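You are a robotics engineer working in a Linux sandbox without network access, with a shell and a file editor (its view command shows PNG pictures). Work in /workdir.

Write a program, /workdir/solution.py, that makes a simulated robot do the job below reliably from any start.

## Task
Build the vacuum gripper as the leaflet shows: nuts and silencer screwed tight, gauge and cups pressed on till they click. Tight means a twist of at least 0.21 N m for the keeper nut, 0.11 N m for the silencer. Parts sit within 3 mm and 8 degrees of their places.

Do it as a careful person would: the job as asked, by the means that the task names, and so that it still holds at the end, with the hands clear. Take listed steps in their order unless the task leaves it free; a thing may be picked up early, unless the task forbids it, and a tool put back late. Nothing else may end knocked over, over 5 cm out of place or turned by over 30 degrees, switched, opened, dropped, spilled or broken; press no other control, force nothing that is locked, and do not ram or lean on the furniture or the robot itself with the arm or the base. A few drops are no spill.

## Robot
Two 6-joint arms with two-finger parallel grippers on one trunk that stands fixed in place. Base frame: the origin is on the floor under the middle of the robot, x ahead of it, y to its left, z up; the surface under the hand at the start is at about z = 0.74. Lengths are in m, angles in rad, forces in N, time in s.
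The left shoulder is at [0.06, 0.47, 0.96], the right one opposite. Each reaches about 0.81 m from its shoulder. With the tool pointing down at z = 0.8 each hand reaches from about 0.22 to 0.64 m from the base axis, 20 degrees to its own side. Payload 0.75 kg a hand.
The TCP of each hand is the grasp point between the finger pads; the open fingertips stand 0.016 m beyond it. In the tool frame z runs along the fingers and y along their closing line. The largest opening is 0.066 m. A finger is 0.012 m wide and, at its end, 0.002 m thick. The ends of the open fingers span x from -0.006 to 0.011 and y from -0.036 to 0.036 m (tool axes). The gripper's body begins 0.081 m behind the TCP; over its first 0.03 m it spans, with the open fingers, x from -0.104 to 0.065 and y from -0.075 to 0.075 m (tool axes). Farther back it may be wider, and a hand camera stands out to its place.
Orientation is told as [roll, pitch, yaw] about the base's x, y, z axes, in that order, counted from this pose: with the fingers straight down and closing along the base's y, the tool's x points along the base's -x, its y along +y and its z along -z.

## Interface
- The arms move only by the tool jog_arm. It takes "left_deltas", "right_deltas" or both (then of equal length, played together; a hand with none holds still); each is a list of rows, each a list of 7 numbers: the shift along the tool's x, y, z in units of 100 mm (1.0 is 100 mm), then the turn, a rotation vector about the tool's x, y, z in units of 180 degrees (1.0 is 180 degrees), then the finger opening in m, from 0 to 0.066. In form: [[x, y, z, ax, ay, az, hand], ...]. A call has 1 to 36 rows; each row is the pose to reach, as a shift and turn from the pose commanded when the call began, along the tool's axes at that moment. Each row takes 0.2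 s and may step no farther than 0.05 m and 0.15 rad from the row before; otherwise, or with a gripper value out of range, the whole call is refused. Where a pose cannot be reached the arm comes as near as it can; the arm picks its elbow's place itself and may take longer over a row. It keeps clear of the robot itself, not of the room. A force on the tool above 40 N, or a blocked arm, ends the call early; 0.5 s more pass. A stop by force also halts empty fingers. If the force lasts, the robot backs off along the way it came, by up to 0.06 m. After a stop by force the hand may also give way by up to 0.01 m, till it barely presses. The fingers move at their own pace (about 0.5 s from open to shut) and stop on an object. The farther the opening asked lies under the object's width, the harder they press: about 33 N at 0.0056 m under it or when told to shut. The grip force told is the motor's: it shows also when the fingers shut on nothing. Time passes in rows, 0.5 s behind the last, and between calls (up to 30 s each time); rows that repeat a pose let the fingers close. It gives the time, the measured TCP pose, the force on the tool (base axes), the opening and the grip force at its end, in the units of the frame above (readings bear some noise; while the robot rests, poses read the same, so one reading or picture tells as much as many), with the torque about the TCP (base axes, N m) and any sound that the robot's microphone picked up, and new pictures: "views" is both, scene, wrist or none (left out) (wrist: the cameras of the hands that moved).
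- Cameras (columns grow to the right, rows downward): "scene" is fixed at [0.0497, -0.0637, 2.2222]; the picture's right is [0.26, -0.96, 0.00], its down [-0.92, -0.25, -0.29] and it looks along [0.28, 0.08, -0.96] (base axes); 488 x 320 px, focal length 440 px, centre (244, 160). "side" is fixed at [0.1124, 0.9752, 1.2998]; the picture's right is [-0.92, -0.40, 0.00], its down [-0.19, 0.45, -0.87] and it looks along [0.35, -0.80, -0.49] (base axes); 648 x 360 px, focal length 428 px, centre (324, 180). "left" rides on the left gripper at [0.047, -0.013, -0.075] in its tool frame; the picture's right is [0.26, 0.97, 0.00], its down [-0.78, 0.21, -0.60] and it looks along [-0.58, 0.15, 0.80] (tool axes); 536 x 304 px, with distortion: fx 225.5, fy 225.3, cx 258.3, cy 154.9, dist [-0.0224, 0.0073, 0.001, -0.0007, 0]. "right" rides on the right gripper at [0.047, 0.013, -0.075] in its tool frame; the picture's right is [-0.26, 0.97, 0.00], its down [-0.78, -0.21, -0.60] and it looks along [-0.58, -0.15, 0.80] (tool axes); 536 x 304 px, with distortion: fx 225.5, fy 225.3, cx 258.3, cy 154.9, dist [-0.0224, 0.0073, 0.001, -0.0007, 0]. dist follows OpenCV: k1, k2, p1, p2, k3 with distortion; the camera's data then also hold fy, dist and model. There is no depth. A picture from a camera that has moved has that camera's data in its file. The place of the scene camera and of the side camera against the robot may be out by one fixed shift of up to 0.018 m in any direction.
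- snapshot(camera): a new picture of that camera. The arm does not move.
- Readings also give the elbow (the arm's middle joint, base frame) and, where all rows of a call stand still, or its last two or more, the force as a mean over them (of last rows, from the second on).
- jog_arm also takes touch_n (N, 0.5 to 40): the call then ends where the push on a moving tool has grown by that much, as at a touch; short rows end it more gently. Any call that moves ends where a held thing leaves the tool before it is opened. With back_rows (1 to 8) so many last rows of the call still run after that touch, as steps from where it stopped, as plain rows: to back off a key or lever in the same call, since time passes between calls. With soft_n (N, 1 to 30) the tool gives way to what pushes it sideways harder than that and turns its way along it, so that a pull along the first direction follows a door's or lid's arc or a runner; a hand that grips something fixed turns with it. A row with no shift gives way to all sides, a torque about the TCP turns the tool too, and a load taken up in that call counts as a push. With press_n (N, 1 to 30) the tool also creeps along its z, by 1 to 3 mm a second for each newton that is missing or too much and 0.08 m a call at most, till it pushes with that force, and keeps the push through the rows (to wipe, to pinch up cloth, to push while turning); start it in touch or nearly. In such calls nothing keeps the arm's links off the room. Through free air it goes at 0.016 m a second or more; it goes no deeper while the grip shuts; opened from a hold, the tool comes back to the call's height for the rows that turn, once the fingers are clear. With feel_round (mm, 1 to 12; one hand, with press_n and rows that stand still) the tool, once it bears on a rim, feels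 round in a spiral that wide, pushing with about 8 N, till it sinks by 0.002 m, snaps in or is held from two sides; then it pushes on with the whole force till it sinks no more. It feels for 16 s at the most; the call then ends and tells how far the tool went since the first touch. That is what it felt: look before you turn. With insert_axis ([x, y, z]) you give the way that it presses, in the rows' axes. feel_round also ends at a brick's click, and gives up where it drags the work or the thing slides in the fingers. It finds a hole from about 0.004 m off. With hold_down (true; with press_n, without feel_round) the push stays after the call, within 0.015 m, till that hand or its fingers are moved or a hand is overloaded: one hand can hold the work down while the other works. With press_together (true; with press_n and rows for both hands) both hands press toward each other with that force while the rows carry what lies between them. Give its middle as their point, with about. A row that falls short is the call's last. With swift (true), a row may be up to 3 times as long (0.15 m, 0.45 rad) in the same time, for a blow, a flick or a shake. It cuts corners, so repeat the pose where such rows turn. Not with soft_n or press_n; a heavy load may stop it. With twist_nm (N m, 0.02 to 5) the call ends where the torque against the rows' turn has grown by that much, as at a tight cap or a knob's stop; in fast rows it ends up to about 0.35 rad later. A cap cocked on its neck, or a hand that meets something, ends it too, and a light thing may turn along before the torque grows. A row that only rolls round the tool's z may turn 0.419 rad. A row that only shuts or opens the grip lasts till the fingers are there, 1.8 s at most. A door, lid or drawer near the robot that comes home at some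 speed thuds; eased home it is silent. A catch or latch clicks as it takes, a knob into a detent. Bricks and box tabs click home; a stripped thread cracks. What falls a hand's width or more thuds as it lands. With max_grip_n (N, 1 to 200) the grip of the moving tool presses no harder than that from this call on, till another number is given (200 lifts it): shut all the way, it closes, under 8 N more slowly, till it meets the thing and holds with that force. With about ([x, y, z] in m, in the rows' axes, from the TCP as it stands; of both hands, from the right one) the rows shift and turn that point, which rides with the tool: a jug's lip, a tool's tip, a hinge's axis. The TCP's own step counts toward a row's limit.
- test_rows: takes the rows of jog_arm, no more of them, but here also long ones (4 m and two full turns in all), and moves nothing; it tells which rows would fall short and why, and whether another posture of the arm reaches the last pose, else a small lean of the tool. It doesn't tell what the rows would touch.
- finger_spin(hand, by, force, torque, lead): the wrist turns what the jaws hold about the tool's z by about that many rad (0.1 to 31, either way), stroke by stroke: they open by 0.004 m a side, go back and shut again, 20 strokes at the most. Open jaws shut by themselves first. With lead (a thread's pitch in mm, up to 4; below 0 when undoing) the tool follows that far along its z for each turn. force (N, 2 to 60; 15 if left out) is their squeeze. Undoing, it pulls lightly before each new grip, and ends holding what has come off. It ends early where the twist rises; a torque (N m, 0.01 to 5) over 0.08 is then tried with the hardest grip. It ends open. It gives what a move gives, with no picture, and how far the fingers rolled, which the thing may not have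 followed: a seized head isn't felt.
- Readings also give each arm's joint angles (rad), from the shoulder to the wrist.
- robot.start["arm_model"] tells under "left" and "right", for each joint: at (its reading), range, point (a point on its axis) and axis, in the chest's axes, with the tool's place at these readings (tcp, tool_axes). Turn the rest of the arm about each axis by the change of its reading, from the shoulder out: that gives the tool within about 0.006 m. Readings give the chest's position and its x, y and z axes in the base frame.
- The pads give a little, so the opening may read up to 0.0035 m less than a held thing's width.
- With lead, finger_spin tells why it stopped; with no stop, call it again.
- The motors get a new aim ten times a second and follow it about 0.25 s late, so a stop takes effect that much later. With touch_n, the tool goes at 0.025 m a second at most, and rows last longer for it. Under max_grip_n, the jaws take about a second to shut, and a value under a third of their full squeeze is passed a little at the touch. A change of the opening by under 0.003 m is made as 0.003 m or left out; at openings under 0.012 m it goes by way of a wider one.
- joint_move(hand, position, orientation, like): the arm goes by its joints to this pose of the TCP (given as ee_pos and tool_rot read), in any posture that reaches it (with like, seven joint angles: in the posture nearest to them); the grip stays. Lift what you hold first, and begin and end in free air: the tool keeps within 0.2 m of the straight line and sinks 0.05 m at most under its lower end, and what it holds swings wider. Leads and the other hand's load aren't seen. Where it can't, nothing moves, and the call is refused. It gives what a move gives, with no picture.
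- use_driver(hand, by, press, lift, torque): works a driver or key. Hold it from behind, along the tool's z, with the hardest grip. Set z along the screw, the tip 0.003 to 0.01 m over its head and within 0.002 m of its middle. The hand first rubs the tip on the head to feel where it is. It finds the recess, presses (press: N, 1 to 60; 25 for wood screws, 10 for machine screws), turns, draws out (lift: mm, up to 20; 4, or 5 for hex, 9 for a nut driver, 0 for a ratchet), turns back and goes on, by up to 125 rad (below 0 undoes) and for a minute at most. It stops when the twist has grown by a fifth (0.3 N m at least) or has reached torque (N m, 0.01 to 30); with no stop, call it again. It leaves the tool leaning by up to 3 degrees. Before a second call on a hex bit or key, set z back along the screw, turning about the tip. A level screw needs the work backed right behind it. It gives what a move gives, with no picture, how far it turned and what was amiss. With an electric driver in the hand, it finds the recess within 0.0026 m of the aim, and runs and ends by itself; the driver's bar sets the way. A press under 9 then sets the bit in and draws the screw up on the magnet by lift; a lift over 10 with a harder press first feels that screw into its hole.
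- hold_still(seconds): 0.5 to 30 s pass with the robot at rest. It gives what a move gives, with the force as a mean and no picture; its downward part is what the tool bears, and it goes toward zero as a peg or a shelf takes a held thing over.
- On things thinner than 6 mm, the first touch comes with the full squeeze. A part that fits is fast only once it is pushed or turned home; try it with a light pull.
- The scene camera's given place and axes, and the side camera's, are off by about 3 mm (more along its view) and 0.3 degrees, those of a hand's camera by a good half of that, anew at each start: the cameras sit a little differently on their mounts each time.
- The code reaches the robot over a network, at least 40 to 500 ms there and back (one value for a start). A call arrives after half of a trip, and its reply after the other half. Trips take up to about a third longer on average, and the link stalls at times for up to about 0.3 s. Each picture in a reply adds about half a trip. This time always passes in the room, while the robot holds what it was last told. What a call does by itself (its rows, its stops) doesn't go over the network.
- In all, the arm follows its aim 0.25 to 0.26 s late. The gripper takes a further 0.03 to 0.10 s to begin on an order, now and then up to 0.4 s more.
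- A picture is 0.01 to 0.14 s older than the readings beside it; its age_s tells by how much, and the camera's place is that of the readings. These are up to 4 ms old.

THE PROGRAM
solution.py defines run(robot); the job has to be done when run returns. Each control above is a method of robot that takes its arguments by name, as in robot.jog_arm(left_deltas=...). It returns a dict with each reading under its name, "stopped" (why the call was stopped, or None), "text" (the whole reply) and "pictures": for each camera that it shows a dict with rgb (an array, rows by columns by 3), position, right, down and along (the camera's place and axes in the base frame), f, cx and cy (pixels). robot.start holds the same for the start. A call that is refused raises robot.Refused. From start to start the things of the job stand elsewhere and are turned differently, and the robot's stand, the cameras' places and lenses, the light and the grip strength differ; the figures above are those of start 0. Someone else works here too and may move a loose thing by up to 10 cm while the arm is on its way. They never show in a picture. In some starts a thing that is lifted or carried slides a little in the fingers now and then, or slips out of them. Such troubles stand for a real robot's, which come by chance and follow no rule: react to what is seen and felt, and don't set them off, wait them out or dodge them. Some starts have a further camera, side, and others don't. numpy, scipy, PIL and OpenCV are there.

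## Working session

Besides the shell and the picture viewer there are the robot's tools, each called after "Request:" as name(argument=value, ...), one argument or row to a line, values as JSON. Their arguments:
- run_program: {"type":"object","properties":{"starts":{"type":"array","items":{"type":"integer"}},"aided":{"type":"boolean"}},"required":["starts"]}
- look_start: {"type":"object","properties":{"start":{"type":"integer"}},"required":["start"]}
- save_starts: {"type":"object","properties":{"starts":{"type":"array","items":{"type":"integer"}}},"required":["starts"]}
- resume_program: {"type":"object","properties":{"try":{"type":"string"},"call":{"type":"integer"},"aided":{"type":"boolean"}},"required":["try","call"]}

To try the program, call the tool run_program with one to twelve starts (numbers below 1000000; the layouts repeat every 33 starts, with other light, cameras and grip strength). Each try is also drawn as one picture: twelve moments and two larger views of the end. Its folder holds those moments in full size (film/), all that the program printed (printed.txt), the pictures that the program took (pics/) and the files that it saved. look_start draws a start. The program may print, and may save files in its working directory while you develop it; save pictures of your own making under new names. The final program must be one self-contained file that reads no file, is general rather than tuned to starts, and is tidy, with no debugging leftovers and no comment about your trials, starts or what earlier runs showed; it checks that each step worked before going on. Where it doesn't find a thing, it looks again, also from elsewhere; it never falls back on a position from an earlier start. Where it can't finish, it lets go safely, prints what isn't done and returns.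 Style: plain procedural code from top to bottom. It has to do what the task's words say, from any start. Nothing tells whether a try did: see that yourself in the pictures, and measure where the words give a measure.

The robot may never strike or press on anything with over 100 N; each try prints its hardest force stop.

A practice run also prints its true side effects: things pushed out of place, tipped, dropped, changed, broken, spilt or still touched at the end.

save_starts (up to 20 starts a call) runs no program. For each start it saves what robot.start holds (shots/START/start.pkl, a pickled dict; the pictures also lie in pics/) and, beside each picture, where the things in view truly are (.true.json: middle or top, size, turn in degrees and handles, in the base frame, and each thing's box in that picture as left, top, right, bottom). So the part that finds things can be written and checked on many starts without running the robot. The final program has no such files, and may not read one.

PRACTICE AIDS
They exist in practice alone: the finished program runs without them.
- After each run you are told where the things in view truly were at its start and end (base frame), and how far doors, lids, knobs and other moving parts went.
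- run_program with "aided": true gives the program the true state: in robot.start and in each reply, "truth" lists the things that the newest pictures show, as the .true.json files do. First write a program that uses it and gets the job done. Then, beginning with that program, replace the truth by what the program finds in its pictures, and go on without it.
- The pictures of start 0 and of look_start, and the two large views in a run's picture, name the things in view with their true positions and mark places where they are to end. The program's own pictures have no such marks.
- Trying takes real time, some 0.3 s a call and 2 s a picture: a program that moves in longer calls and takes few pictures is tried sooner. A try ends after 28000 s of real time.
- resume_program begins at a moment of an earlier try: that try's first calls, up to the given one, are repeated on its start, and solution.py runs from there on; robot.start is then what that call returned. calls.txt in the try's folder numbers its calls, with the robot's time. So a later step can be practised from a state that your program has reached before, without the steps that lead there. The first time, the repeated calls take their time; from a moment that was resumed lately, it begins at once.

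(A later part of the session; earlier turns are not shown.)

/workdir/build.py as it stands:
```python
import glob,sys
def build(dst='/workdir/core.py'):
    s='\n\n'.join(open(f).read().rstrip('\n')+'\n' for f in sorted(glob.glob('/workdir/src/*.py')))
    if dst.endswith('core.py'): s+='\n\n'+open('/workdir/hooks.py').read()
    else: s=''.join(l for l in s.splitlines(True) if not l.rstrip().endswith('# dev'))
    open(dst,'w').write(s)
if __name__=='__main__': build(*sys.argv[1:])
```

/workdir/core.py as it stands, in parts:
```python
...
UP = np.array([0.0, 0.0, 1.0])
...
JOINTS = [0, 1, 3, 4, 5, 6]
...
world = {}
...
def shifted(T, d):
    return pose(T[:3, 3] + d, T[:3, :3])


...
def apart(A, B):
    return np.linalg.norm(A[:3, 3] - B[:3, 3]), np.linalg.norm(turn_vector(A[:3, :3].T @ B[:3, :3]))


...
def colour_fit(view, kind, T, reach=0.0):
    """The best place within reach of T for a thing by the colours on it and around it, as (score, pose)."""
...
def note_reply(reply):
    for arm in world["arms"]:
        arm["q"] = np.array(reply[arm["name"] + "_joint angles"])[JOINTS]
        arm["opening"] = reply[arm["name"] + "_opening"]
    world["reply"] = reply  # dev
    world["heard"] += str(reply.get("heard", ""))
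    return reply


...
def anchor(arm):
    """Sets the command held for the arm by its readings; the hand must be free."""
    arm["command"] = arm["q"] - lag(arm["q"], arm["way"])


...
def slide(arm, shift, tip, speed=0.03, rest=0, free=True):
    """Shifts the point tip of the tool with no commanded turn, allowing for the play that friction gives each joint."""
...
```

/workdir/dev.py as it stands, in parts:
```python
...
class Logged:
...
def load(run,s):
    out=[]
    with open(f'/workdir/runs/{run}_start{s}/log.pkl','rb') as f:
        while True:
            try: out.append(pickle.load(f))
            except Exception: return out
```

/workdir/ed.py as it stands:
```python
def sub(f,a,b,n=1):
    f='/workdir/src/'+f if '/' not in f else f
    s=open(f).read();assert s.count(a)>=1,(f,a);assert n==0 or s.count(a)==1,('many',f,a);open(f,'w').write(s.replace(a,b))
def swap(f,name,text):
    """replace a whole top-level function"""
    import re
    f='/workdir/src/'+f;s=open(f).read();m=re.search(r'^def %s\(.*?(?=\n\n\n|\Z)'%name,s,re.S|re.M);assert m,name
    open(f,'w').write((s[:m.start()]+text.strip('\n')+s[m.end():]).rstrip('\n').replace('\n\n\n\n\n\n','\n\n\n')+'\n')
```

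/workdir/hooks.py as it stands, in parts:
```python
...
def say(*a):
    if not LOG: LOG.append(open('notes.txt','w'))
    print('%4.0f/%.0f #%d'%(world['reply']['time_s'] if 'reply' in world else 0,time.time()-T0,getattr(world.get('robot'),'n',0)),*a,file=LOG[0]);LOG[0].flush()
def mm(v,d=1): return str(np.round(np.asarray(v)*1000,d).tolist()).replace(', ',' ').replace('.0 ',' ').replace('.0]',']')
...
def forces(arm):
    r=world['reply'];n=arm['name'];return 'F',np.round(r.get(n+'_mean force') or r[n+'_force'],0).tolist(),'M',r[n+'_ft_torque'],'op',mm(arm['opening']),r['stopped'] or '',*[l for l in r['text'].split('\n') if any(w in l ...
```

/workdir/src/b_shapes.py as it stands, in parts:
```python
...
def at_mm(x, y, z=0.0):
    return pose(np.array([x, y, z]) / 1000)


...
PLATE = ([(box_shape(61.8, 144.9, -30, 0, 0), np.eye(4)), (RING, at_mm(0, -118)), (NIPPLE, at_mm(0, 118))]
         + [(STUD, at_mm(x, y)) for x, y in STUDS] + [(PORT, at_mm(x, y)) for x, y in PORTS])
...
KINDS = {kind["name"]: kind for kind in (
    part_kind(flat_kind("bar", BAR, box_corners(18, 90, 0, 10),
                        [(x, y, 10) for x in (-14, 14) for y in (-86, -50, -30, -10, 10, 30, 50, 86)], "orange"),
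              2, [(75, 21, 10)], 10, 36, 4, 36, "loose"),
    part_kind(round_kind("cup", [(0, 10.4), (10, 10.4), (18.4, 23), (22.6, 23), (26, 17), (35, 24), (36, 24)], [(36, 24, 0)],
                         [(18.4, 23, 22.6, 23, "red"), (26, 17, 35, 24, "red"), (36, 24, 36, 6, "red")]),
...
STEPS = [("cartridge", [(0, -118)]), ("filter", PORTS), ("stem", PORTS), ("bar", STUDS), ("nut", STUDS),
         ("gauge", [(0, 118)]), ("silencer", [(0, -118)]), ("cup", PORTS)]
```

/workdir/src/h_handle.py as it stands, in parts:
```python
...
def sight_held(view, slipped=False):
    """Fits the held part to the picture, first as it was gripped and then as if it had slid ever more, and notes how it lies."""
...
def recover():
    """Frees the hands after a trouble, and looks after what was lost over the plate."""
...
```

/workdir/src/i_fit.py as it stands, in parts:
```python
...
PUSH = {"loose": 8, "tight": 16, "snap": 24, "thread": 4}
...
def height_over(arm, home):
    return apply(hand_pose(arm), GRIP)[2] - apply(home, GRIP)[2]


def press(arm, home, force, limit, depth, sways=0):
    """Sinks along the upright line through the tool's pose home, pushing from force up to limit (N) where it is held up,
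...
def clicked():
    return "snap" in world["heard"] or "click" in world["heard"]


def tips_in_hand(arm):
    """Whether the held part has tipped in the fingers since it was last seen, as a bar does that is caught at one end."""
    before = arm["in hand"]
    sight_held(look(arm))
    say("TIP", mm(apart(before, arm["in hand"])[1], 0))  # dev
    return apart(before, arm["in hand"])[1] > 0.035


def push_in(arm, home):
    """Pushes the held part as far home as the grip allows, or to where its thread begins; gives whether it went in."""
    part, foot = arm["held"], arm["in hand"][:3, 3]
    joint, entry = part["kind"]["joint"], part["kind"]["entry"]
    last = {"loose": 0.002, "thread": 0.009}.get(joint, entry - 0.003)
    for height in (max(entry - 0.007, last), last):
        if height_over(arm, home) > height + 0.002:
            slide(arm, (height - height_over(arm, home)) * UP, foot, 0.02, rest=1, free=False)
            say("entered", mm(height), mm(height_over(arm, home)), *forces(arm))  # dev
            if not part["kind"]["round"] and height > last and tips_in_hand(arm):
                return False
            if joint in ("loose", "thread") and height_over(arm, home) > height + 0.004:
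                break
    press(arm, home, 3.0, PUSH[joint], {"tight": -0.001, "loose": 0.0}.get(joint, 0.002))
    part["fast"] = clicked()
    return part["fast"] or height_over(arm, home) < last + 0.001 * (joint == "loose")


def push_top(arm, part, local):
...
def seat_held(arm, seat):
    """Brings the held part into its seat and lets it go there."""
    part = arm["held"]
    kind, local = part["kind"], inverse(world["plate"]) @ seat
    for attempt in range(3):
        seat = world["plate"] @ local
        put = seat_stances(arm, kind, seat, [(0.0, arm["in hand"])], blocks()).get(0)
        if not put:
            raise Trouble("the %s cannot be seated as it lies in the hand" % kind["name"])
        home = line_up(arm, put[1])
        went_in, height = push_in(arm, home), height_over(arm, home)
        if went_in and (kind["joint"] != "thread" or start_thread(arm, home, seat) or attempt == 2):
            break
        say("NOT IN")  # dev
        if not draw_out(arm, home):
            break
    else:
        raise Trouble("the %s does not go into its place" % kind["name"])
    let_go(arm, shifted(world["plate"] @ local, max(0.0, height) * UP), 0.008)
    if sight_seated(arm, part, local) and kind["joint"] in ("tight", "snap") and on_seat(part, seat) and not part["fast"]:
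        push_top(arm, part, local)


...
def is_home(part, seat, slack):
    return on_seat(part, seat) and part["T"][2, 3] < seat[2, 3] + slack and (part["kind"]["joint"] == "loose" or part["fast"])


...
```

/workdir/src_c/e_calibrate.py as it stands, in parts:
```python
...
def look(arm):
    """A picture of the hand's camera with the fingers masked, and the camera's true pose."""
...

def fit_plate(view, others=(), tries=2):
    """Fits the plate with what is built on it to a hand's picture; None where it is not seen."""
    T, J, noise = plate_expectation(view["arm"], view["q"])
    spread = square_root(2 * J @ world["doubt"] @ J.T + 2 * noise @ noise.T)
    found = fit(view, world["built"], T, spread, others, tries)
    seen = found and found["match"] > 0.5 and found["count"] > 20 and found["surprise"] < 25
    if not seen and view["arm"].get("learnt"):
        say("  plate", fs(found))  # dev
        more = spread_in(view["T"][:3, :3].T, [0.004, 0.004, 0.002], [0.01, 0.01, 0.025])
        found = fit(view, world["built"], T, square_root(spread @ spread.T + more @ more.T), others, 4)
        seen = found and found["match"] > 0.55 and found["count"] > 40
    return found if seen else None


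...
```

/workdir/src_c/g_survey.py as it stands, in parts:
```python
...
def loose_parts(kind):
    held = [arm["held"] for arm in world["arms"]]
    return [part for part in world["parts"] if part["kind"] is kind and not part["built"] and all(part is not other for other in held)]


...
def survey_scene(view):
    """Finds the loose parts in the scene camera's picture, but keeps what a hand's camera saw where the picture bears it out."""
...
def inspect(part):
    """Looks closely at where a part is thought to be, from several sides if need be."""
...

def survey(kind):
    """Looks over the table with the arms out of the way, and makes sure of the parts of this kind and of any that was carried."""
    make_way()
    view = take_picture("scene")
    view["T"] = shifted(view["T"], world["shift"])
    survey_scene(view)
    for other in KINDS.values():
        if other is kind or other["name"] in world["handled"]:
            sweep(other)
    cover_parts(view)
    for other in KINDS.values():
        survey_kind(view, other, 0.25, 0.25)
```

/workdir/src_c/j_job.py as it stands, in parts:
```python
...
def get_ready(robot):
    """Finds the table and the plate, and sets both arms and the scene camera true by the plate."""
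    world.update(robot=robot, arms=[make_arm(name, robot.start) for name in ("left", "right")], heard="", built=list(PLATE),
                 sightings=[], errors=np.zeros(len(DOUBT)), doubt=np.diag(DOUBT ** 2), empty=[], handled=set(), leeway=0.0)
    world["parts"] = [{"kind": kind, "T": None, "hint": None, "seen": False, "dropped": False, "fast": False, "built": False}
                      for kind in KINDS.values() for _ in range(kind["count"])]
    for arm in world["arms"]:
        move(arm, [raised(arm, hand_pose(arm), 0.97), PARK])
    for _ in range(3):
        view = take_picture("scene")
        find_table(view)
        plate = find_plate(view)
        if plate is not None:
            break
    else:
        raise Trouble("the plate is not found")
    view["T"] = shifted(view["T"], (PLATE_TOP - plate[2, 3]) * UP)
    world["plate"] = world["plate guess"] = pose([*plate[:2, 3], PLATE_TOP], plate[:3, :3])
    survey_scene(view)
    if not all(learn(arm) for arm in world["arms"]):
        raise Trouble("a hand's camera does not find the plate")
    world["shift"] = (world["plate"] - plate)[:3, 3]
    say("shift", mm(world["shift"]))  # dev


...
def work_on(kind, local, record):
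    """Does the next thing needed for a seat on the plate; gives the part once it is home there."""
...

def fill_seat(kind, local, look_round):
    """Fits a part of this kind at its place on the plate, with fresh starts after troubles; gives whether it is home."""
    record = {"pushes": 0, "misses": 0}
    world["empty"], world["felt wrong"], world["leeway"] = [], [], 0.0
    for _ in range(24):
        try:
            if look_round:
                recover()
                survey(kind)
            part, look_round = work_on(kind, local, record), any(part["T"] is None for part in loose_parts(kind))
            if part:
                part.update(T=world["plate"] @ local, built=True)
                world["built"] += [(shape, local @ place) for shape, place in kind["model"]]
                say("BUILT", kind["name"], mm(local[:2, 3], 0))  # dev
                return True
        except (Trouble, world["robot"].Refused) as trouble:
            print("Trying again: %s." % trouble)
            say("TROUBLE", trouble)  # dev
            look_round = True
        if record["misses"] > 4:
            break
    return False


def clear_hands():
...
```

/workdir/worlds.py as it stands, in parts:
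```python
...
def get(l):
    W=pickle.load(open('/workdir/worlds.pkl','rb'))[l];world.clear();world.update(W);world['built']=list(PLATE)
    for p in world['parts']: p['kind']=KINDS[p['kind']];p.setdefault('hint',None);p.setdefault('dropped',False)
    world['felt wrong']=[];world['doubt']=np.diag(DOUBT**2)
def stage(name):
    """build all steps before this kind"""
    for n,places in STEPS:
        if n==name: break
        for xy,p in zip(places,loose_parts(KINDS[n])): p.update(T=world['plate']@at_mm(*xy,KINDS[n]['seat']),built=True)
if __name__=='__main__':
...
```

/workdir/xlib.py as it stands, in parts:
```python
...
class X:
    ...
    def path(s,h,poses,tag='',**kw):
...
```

```bash
cd /workdir && python - <<'E'
from ed import *
swap('i_fit.py','tips_in_hand','''
def catches(arm, onto):
    """Lowers a held bar till the tool is at onto; gives whether it has tipped in the fingers, as it does when caught at one end."""
    before = arm["in hand"]
    if height_over(arm, onto) > 0.002:
        press(arm, onto, 3.0, PUSH["loose"], -0.001)
    sight_held(look(arm))
    say("TIP", mm(apart(before, arm["in hand"])[1], 0), "h", mm(height_over(arm, onto)))  # dev
    return apart(before, arm["in hand"])[1] > 0.035
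''')
swap('i_fit.py','push_in','''
def push_in(arm, home):
    """Pushes the held part as far home as the grip allows, or to where its thread begins; gives whether it went in."""
    part, foot = arm["held"], arm["in hand"][:3, 3]
    joint, entry, bar = part["kind"]["joint"], part["kind"]["entry"], not part["kind"]["round"]
    last = {"loose": 0.002, "thread": 0.009}.get(joint, entry - 0.003)
    for height in (max(entry - 0.007, last), last):
        if height_over(arm, home) > height + 0.002:
            slide(arm, (height - height_over(arm, home)) * UP, foot, 0.02, rest=1, free=False)
            say("entered", mm(height), mm(height_over(arm, home)), *forces(arm))  # dev
        if bar and catches(arm, shifted(home, height * UP)):
            return False
        if bar or (joint in ("loose", "thread") and height_over(arm, home) > height + 0.004):
            break
    press(arm, home, 3.0, PUSH[joint], {"tight": -0.001, "loose": 0.0}.get(joint, 0.002))
    part["fast"] = clicked()
    return part["fast"] or height_over(arm, home) < last + 0.001 * (joint == "loose")
''')
sub('i_fit.py','''    """Brings the held part into its seat and lets it go there."""''','''    """Brings the held part into its seat and lets it go there. A bar gets one try only, since drawing it off may take a stem along."""''')
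sub('i_fit.py','    for attempt in range(3):\n        seat = world','    for attempt in range(3 if kind["round"] else 1):\n        seat = world')

# built parts are listed from the parts
sub('e_calibrate.py','def fit_plate(view','''def built_shapes():
    """The plate with what is built on it, in the plate's frame."""
    built = [part for part in world["parts"] if part["built"]]
    return PLATE + [(shape, seat_of(*part["built"]) @ place) for part in built for shape, place in part["kind"]["model"]]


def fit_plate(view''')
E
grep -n '"built"' src/*.py hooks.py worlds.py fake.py dev.py topple.py sv.py mc2.py | cut -c1-210
```

```text
src/e_calibrate.py:76:    built = [part for part in world["parts"] if part["built"]]
src/e_calibrate.py:77:    return PLATE + [(shape, seat_of(*part["built"]) @ place) for part in built for shape, place in part["kind"]["model"]]
src/e_calibrate.py:84:    found = fit(view, world["built"], T, spread, others, tries)
src/e_calibrate.py:89:        found = fit(view, world["built"], T, square_root(spread @ spread.T + more @ more.T), others, 4)
src/f_plan.py:41:    T, kind, doubt = part["T"], part["kind"], 0.0 if part["built"] else 0.001 if part["seen"] else 0.003
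src/f_plan.py:335:              if other is not part and not other["built"] and other["T"] is not None and upright(other["T"])]
src/f_plan.py:351:            later += part_blocks({"kind": kind, "T": world["plate"] @ at_mm(x, y, kind["seat"]), "built": True})
src/g_survey.py:58:    return [part for part in world["parts"] if part["kind"] is kind and not part["built"] and all(part is not other for other in held)]
src/g_survey.py:106:        if part["T"] is None or part["built"]:
src/g_survey.py:145:    near = [part for part in world["parts"] if part["T"] is not None and not part["built"] and part is not skip
src/g_survey.py:160:    known = [*known, *(other for other in world["parts"] if other["kind"] is kind and other["built"])]
src/g_survey.py:165:        fixed = [(shape, back @ world["plate"] @ local) for shape, local in world["built"]]
src/g_survey.py:181:    sure = [other for other in others if other["kind"] is kind or (other["seen"] and not other["built"])]
src/g_survey.py:184:        if other["built"]:
src/g_survey.py:200:        if not other["built"] and not other["seen"] and clash(kind, part["T"], other):
src/i_fit.py:15:    show(view, [(kind["model"], T)] + ([(world["built"], found["T"])] if found else []), "offer")  # dev
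src/j_job.py:34:    world["parts"] = [{"kind": kind, "T": None, "hint": None, "seen": False, "dropped": False, "fast": False, "built": False}
src/j_job.py:64:        if part["built"] or not astray(part, kind) or judged(part):
src/j_job.py:142:                world["built"] += [(shape, local @ place) for shape, place in kind["model"]]
```

```bash
cd /workdir && python - <<'E'
from ed import *
sub('e_calibrate.py','seat_of(*part["built"]) @ place','part["seat"] @ place')
sub('e_calibrate.py','world["built"]','built_shapes()',0)
sub('g_survey.py','in world["built"]]','in built_shapes()]')
sub('i_fit.py','(world["built"], found["T"])','(built_shapes(), found["T"])')
sub('j_job.py',', heard="", built=list(PLATE),',', heard="",')
sub('g_survey.py','''def survey(kind):
''','''def check_stems(view):
    """Looks closely at each stem that has no bar over it yet and that the scene camera's picture does not show in its seat."""
    bars = [part["T"] for part in world["parts"] if part["kind"]["name"] == "bar" and part["T"] is not None]
    for part in world["parts"]:
        if part["built"] and part["kind"]["name"] == "stem" and all(np.linalg.norm((T - part["T"])[:2, 3]) > 0.08 for T in bars):
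            say("stem score %.2f" % colour_fit(view, part["kind"], part["T"], 0.004)[0])  # dev
            if colour_fit(view, part["kind"], part["T"], 0.004)[0] < 0.15:
                part.update(built=False, seen=False)
                inspect(part)
                part["built"] = is_home(part, world["plate"] @ part["seat"], 0.003)


def survey(kind):
''')
sub('g_survey.py','''    view["T"] = shifted(view["T"], world["shift"])
    survey_scene(view)
''','''    view["T"] = shifted(view["T"], world["shift"])
    check_stems(view)
    survey_scene(view)
''')
swap('j_job.py','fill_seat','''
def open_seats():
    """The seats that have no part yet, in the leaflet's order: each as the kind that it takes and its pose on the plate."""
    seats = [(KINDS[name], at_mm(x, y, KINDS[name]["seat"])) for name, places in STEPS for x, y in places]
    built = [part for part in world["parts"] if part["built"]]
    return [(kind, local) for kind, local in seats if not any(part["kind"] is kind and (part["seat"] == local).all() for part in built)]


def fill_seat(kind, local, look_round):
    """Fits a part of this kind at its place on the plate, with fresh starts after troubles, or stops where an earlier step
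    turns out to be undone; gives whether the work can go on."""
    record = {"pushes": 0, "misses": 0}
    world["empty"], world["felt wrong"], world["leeway"] = [], [], 0.0
    for _ in range(24):
        try:
            if look_round:
                recover()
                survey(kind)
            if open_seats()[0][0] is not kind:
                print("Going back: a %s has left its seat." % open_seats()[0][0]["name"])
                return True
            part, look_round = work_on(kind, local, record), any(part["T"] is None for part in loose_parts(kind))
            if part:
                part.update(T=world["plate"] @ local, seat=local, built=True)
                say("BUILT", kind["name"], mm(local[:2, 3], 0))  # dev
                return True
        except (Trouble, world["robot"].Refused) as trouble:
            print("Trying again: %s." % trouble)
            say("TROUBLE", trouble)  # dev
            look_round = True
        if record["misses"] > 4:
            break
    return False
''')
swap('j_job.py','run','''
def build():
    """Fills the open seats one by one, and looks over the table before each new kind of part."""
    last = None
    for _ in range(len(world["parts"]) + 10):
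        seats = open_seats()
        if not seats or not fill_seat(*seats[0], seats[0][0] is not last):
            return
        last = seats[0][0]


def run(robot):
    try:
        get_ready(robot)
    except (Trouble, robot.Refused) as trouble:
        print("Cannot begin: %s." % trouble)
    else:
        build()
    if "furniture" in world:
        clear_hands()
    left = ", ".join(kind["name"] for kind, _ in open_seats())
    print("Not fitted: %s." % left if left else "The vacuum gripper is built.")
''')
sub('/workdir/worlds.py',"KINDS[n]['seat']),built=True)","KINDS[n]['seat']),built=True,seat=at_mm(*xy,KINDS[n]['seat']))")
E
python build.py; grep -n "built" fake.py topple.py sv.py mc2.py | cut -c1-200; sed -n 765,800p runs/033_start507/calls.txt | awk '{printf "%s:%s:%s ",$1,$2,substr($4,1,1)}'; echo; python - <<'E'
# call number of each picture: picture counter = calls + scene snapshots so far?
import glob,re
P=sorted((int(re.search(r'/(\d+)_',f)[1]),f[-12:]) for f in glob.glob('/workdir/runs/033_start507/pics/*.png'))[4:]
C=[int(l.split()[0]) for l in open('/workdir/runs/033_start507/calls.txt') if 'snapshot' in l]
print(len(P),len(C));print([(p,c) for p,c in zip(P,C) if 'scene' in p[1]][:9])
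E
```

```text
sv.py:7:    world.update(built=list(PLATE),arms=[make_arm(h,st) for h in('left','right')],empty=[],handled=set(),leeway=0.0)
sv.py:8:    world['parts']=[dict(kind=k,T=None,hint=None,dropped=False,seen=False,built=False) for k in KINDS.values() for _ in range(k['count'])]
mc2.py:21:        rows=np.array(fixed_blocks()+[r for q in world['parts'] if q['built'] for r in part_blocks(q)])
mc2.py:24:        keep=world['parts'];world['parts']=[q for q in keep if q['built'] or q is p];r=plan_rescue(p);world['parts']=keep
765:1079.7:j 766:1079.8:s 767:1082.2:j 768:1082.3:s 769:1084.1:j 770:1084.2:s 771:1086.1:j 772:1086.2:s 773:1088.0:j 774:1088.1:s 775:1090.5:j 776:1092.9:j 777:1093.7:j 778:1094.5:j 779:1095.3:j 780:1096.1:j 781:1096.9:j 782:1097.8:j 783:1098.6:j 784:1099.4:j 785:1100.4:j 786:1102.0:j 787:1103.8:j 788:1103.9:s 789:1106.2:j 790:1106.3:s 791:1108.5:j 792:1108.5:s 793:1110.5:j 794:1110.6:s 795:1112.7:j 796:1114.9:j 797:1115.7:j 798:1116.5:j 799:1117.3:j 800:1118.1:j 
705 705
[((33, '00_scene.png'), 16), ((33, '00_scene.png'), 18), ((33, '02_scene.png'), 99), ((33, '04_scene.png'), 218), ((33, '05_scene.png'), 235), ((33, '06_scene.png'), 321), ((33, '08_scene.png'), 395), ((33, '12_scene.png'), 495), ((33, '21_scene.png'), 766)]
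```

```bash
cd /workdir && python - <<'E'
from ed import *
sub('g_survey.py','''    bars = [part["T"] for part in world["parts"] if part["kind"]["name"] == "bar" and part["T"] is not None]
    for part in world["parts"]:
        if part["built"] and part["kind"]["name"] == "stem" and all(np.linalg.norm((T - part["T"])[:2, 3]) > 0.08 for T in bars):
''','''    bars = [part["T"][:3, 3] for part in world["parts"] if part["kind"]["name"] == "bar" and part["T"] is not None]
    for part in world["parts"]:
        if part["built"] and part["kind"]["name"] == "stem" and all(np.linalg.norm(bar - part["T"][:3, 3]) > 0.075 for bar in bars):
''')
import glob,re
P=sorted((int(re.search(r'pics/(\d+)_',f)[1]),f[-12:]) for f in glob.glob('/workdir/runs/033_start507/pics/*.png'))[4:]
C=[int(l.split()[0]) for l in open('/workdir/runs/033_start507/calls.txt') if 'snapshot' in l]
print([(p[0],c) for p,c in zip(P,C) if 'scene' in p[1]][:11])
E
python build.py; timeout 500 python fake.py 020 99 2>&1 | tail -5; cat topple.py | head -30
```

```text
[(4, 3), (30, 23), (121, 102), (358, 324), (458, 419), (478, 437), (608, 563), (654, 608), (800, 751), (899, 848), (996, 943)]
The nut is down and as tight as the fingers can turn it.
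The vacuum gripper is built.
built 19 sim 1487 real 45 calls 933
"""lays parts down, then has them rescued with awkward grips and stood up"""
from dev import *
import traceback
def true_state(R,name):
    make_way();r=R.snapshot(camera='scene');return [(mm(t['centre'][:2],0),t['tilt']) for t in r.get('truth') or [] if NAMES.get(t['name'],t['name'].split()[-1])==name]
def topple(kind,rng):
    grips=side_grips(kind);plans=[];rests=[r for r in kind['rests'][1:] if r[2,2]>-0.9]
    for part in loose_parts(kind):
        if part['T'] is None: continue
        rows=blocks(part)
        for arm in world['arms']:
            gets=stances(arm,kind,part['T'],grips,0.02,rows)
            for spot in free_spots(part,[arm],2) if gets else ():
                for k in rng.permutation(len(rests))[:8]: plans.append(dict(best_carry(arm,grips,gets,stances(arm,kind,spot@rests[k],grips,0.016,rows,gets)),part=part))
    c=cheapest(plans)
    if not c: return None
    take(c);set_down(c['arm'],c['to']);return c['part']
def run(robot,names=('nut','cup','stem','filter','silencer','gauge','nut','cup')):
    R=Logged(robot);rng=np.random.default_rng(int(1e4*robot.start['left_ee_pos'][0]));real=core.stance_cost;righting=core.plan_righting
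    try:
        get_ready(R)
        for name in names:
            kind=KINDS[name];world['empty'],world['felt wrong']=[],[]
            try:
                recover();survey(kind);part=topple(kind,rng)
            except Trouble as t: say('TROUBLE in topple',t);part=None
            if not part: print(name,'not toppled');continue
            say('TOPPLED',name,true_state(R,name));part.update(T=None,seen=False,dropped=True);mode=rng.choice(['skew','tip']);log=[]
            for k in range(6):
                try:
```

Request:
save_starts(
  starts=[507],
)

```text
shots/507: start.pkl, pics/000_scene.true.json, pics/000_right.true.json, pics/000_left.true.json, pics/000_side.true.json
```

```bash
cd /workdir && cat > redo.py <<'E'
"""goes on from a half-built state of an earlier try"""
from dev import *
import traceback
def run(robot,s=507,done=10,**kw):
    R=Logged(robot,**kw);now=R.hold_still(seconds=0.5);R.start=pickle.load(open('/workdir/shots/%d/start.pkl'%s,'rb'))
    arm0,scene0=core.make_arm,core.survey_scene
    def make_arm(name,start):
        arm=arm0(name,start);arm['q']=np.array(now[name+'_joint angles'])[JOINTS];anchor(arm);return arm
    def survey_scene(view):
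        if not world['handled']:
            for kind,local in open_seats()[:done]:
                loose_parts(kind)[0].update(T=world['plate']@local,seat=local,built=True,seen=True,hint=(world['plate']@local)[:3,3],fast=True);world['handled'].add(kind['name'])
        scene0(view)
    core.make_arm,core.survey_scene=make_arm,survey_scene
    try: core.run(R)
    except Enough: print('cut')
    except Exception as e: say(traceback.format_exc());print('CRASH',repr(e))
    print('built',sum(p['built'] for p in world['parts']))
E
cat > solution.py <<'E'
import sys
sys.path.insert(0,'/workdir')
import redo
def run(robot): redo.run(robot,507,10,built=13,real=2500)
E
```

```text
(no output)
```

Request:
resume_program(
  try="033_start507",
  call=750,
  aided=true,
)

```text
start 507: the program ran to its end; ended at 1724 s after 307 calls; force stops 18, the hardest at 59 N; side effects: none; picture: runs/035_start507/film.png
truly, at the start (base frame, m): bronze filter middle [0.505, 0.286, 0.755], turned -66.0 degrees; cup stem middle [0.285, 0.245, 0.765], turned -120.0 degrees; bronze filter middle [0.461, 0.391, 0.759], turned 18.0 degrees; cup stem middle [0.495, 0.019, 0.765], turned -77.0 degrees; bronze filter middle [0.524, 0.107, 0.755], turned -83.0 degrees; cup stem middle [0.196, 0.121, 0.765], turned 62.0 degrees; bronze filter middle [0.546, 0.498, 0.755], turned -67.0 degrees; cup stem middle [0.599, 0.266, 0.765], turned 73.0 degrees; keeper bar middle [0.368, -0.307, 0.745], turned 75.0 degrees; keeper bar middle [0.218, -0.239, 0.745], turned -99.0 degrees; ejector cartridge middle [0.194, 0.185, 0.756], turned -25.0 degrees; bellows cup middle [0.535, -0.395, 0.758], turned 112.0 degrees; bellows cup middle [0.451, -0.274, 0.758], turned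 -175.0 degrees; bellows cup middle [0.22, -0.032, 0.758], turned 87.0 degrees; bellows cup middle [0.446, -0.524, 0.758], turned -9.0 degrees; keeper nut middle [0.512, -0.098, 0.75], turned 174.0 degrees
truly, at the end (base frame, m): bronze filter middle [0.344, 0.07, 0.787], turned -99.0 degrees; cup stem middle [0.424, 0.07, 0.811], turned -135.0 degrees; bronze filter middle [0.344, -0.07, 0.788], turned 10.0 degrees; cup stem middle [0.345, 0.07, 0.811], turned -171.0 degrees; bronze filter middle [0.425, -0.07, 0.787], turned -122.0 degrees; cup stem middle [0.344, -0.07, 0.811], turned 112.0 degrees; bronze filter middle [0.425, 0.069, 0.787], turned -119.0 degrees; cup stem middle [0.425, -0.07, 0.811], turned 91.0 degrees; keeper bar middle [0.425, 0.001, 0.795], turned -89.0 degrees; keeper bar middle [0.345, 0.0, 0.795], turned -91.0 degrees; ejector cartridge middle [0.385, -0.119, 0.788], turned 85.0 degrees; bellows cup middle [0.535, -0.395, 0.758], turned 112.0 degrees; bellows cup middle [0.451, -0.274, 0.758], turned -175.0 degrees; bellows cup middle [0.22, -0.032, 0.758], turned 87.0 degrees; bellows cup middle [0.446, -0.524, 0.758], turned -9.0 degrees; keeper nut middle [0.345, 0.0, 0.81], turned -52.0 degrees
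Going back: a stem has left its seat.
cut
built 13
```

```bash
cd /workdir && grep -E "stem score|PLAN|TROUBLE|BUILT|TIP|GONE|set down|entered|NOT IN|STOP" runs/035_start507/notes.txt | cut -c1-170; grep -A22 "TIP" runs/035_start507/notes.txt | cut -c1-130
```

```text
1115/1865 #25 stem score -0.02
1126/1881 #29 stem score 0.60
1137/1892 #32 stem score 0.62
1145/1906 #34 PLAN stem [-40 70] left False 4.32 lean 90 from [355 63 802] to [536 476 755]
1172/1948 #47 set down True [540.4 474.7 758.8] [167 980 -106] F [-10.0, -1.0, 11.0] M [-0.03, 0.01, 0.01] op 20.4 
1175/1951 #50 PLAN stem [-40 70] left False 1.11 lean 45 from [541 475 758] to [540 500 740]
1202/1986 #63 set down True [543.6 499.1 745.1] [-13 8 1000] F [-13.0, -3.0, 12.0] M [-0.04, -0.02, 0.03] op 20.4 
1204/1999 #66 PLAN stem [-40 70] left True 0.29 lean 0 from [543 499 741] to [346 74 787]
1240/2053 #86 entered 10.0 10.0 F [2.0, -2.0, 3.0] M [0.14, 0.09, 0.01] op 20.4 
1241/2062 #87 entered 2.0 3.7 F [1.0, -2.0, 3.0] M [0.13, 0.16, 0.0] op 20.4 
1249/2107 #97 BUILT stem [-40 70]
1257/2118 #100 stem score 0.64
1257/2118 #100 stem score 0.64
1257/2119 #100 PLAN bar [-40 0] right True 1.14 lean 5 from [341 -338 740] to [346 4 791]
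1293/2196 #128 entered 29.0 33.0 F [-0.0, -2.0, 4.0] M [-0.08, 0.2, 0.0] op 35.7 
1295/2211 #131 TIP 9.0 h 0.5
1310/2322 #149 BUILT bar [-40 0]
1319/2335 #152 PLAN nut [40 0] right True 0.7 lean 15 from [531 -169 740] to [425 4 800]
1526/3320 #231 STOP stopped in row 8 (right hand): the torque grew by the amount asked; the commanded pose is now the measured one
1535/3354 #237 STOP stopped in row 11 (right hand): the torque grew by the amount asked; the commanded pose is now the measured one
1540/3362 #242 BUILT nut [40 0]
1540/3364 #242 PLAN nut [-40 0] right True 0.61 lean 10 from [512 -94 740] to [347 5 800]
1712/3923 #297 STOP stopped in row 19 (right hand): the torque grew by the amount asked; the commanded pose is now the measured one
1719/3942 #303 STOP stopped in row 4 (right hand): the torque grew by the amount asked; the commanded pose is now the measured one
1724/3950 #308 BUILT nut [-40 0]
1295/2211 #131 TIP 9.0 h 0.5
1296/2218 #132 press 3.0 h 23.7 d [-0.8 -1.2 -0][-7 4 -1] F [-7.0, -13.0, -2.0] M [0.13, -0.14, 0.02] op 35.7 
1297/2222 #133 press 2.0 h 21.2 d [0.1 0.2 -0][-4 2 -1] F [-5.0, -10.0, 2.0] M [-0.29, 0.07, 0.04] op 35.7 
1298/2229 #134 press 1.9 h 19.0 d [0.2 0.3 -0][-2 1 -2] F [1.0, 3.0, 3.0] M [-0.21, 0.09, 0.0] op 35.7 
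1298/2235 #135 press 2.3 h 15.1 d [0.2 -0.6 -0][-2 -2 -2] F [3.0, 2.0, 1.0] M [-0.2, 0.05, 0.01] op 35.7 
1299/2243 #136 press 1.3 h 12.2 d [1.4 -1.1 -0][-2 4 -6] F [-6.0, -12.0, 2.0] M [-0.12, 0.0, 0.01] op 35.7 
1300/2249 #137 press 0.8 h 10.6 d [1.4 -1.1 -0][-3 4 -5] F [-6.0, -12.0, 2.0] M [-0.23, 0.12, 0.0] op 35.7 
1301/2255 #138 press 1.7 h 9.5 d [1.5 -1 -0][-3 4 -7] F [-2.0, -7.0, 5.0] M [-0.36, 0.19, 0.02] op 35.7 
1302/2263 #139 press 3.1 h 7.0 d [0.7 -0.9 -0][-6 4 -9] F [0.0, -4.0, 4.0] M [-0.29, 0.17, 0.0] op 35.7 
1303/2268 #140 press 3.1 h 2.7 d [0.9 -1 -0][-8 4 -9] F [-4.0, -13.0, 1.0] M [-0.28, 0.12, -0.03] op 35.7 
1304/2277 #141 press 2.1 h 1.0 d [0.6 -0.7 -0][-7 -1 -8] F [3.0, -2.0, 13.0] M [-0.23, 0.21, -0.01] op 35.7 
1304/2286 #142 press 3.0 h 1.0 d [0.3 -0.5 -0][-6 0 -7] F [-6.0, -19.0, 7.0] M [-0.11, 0.02, -0.01] op 35.7 
1305/2292 #143 press 5.8 h 1.0 d [0.3 -0.5 -0][-6 0 -7] F [-3.0, -11.0, 12.0] M [-0.17, 0.17, 0.01] op 35.7 
1306/2300 #144 press 8.0 h 1.0 d [0.3 -0.5 -0][-6 0 -7] F [-7.0, -17.0, 12.0] M [0.1, 0.05, 0.02] op 35.7 
1307/2305 #145 press 8.0 h 1.6 d [0.4 -0.3 -0][-6 0 -7] F [-6.0, -16.0, 11.0] M [0.06, 0.04, 0.0] op 35.7 
1310/2322 #149   part bar m0.92 n96 s1 c0.70 up1.00
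1310/2322 #149 SEATED bar [-0.1 -0.9 1.3] TRUE [345 2] foot 790.0 tilt 0 yaw -91.0
1310/2322 #149 BUILT bar [-40 0]
1319/2332 #152 scene cup 0.97 [450 -271 740] 1.0
1319/2332 #152 scene cup 0.96 [534 -392 740] 1.0
1319/2332 #152 scene cup 0.96 [445 -520 740] 1.0
1319/2332 #152 scene cup 0.96 [219 -28 740] 1.0
1319/2332 #152 scene nut 0.92 [531 -169 740] 1.0
```

```bash
cd /workdir && python build.py && python build.py solution.py && cp solution.py final_d.py && rm -rf src_d && cp -r src src_d && python -m py_compile solution.py && (python -m pyflakes solution.py 2>&1 | head) ; awk 'length>140' solution.py | wc -l; grep -n -E "say\(|show\(|# dev|open\(" solution.py | head; diff final_c.py solution.py | grep -c '^[<>]'; timeout 400 python fake.py 020 109 0.04 3 2>&1 | tail -4
```

```text
python3.13: No module named pyflakes
0
126
Trying again: the cup slipped.
Trying again: the left arm met something.
The vacuum gripper is built.
built 19 sim 1527 real 67 calls 974
```

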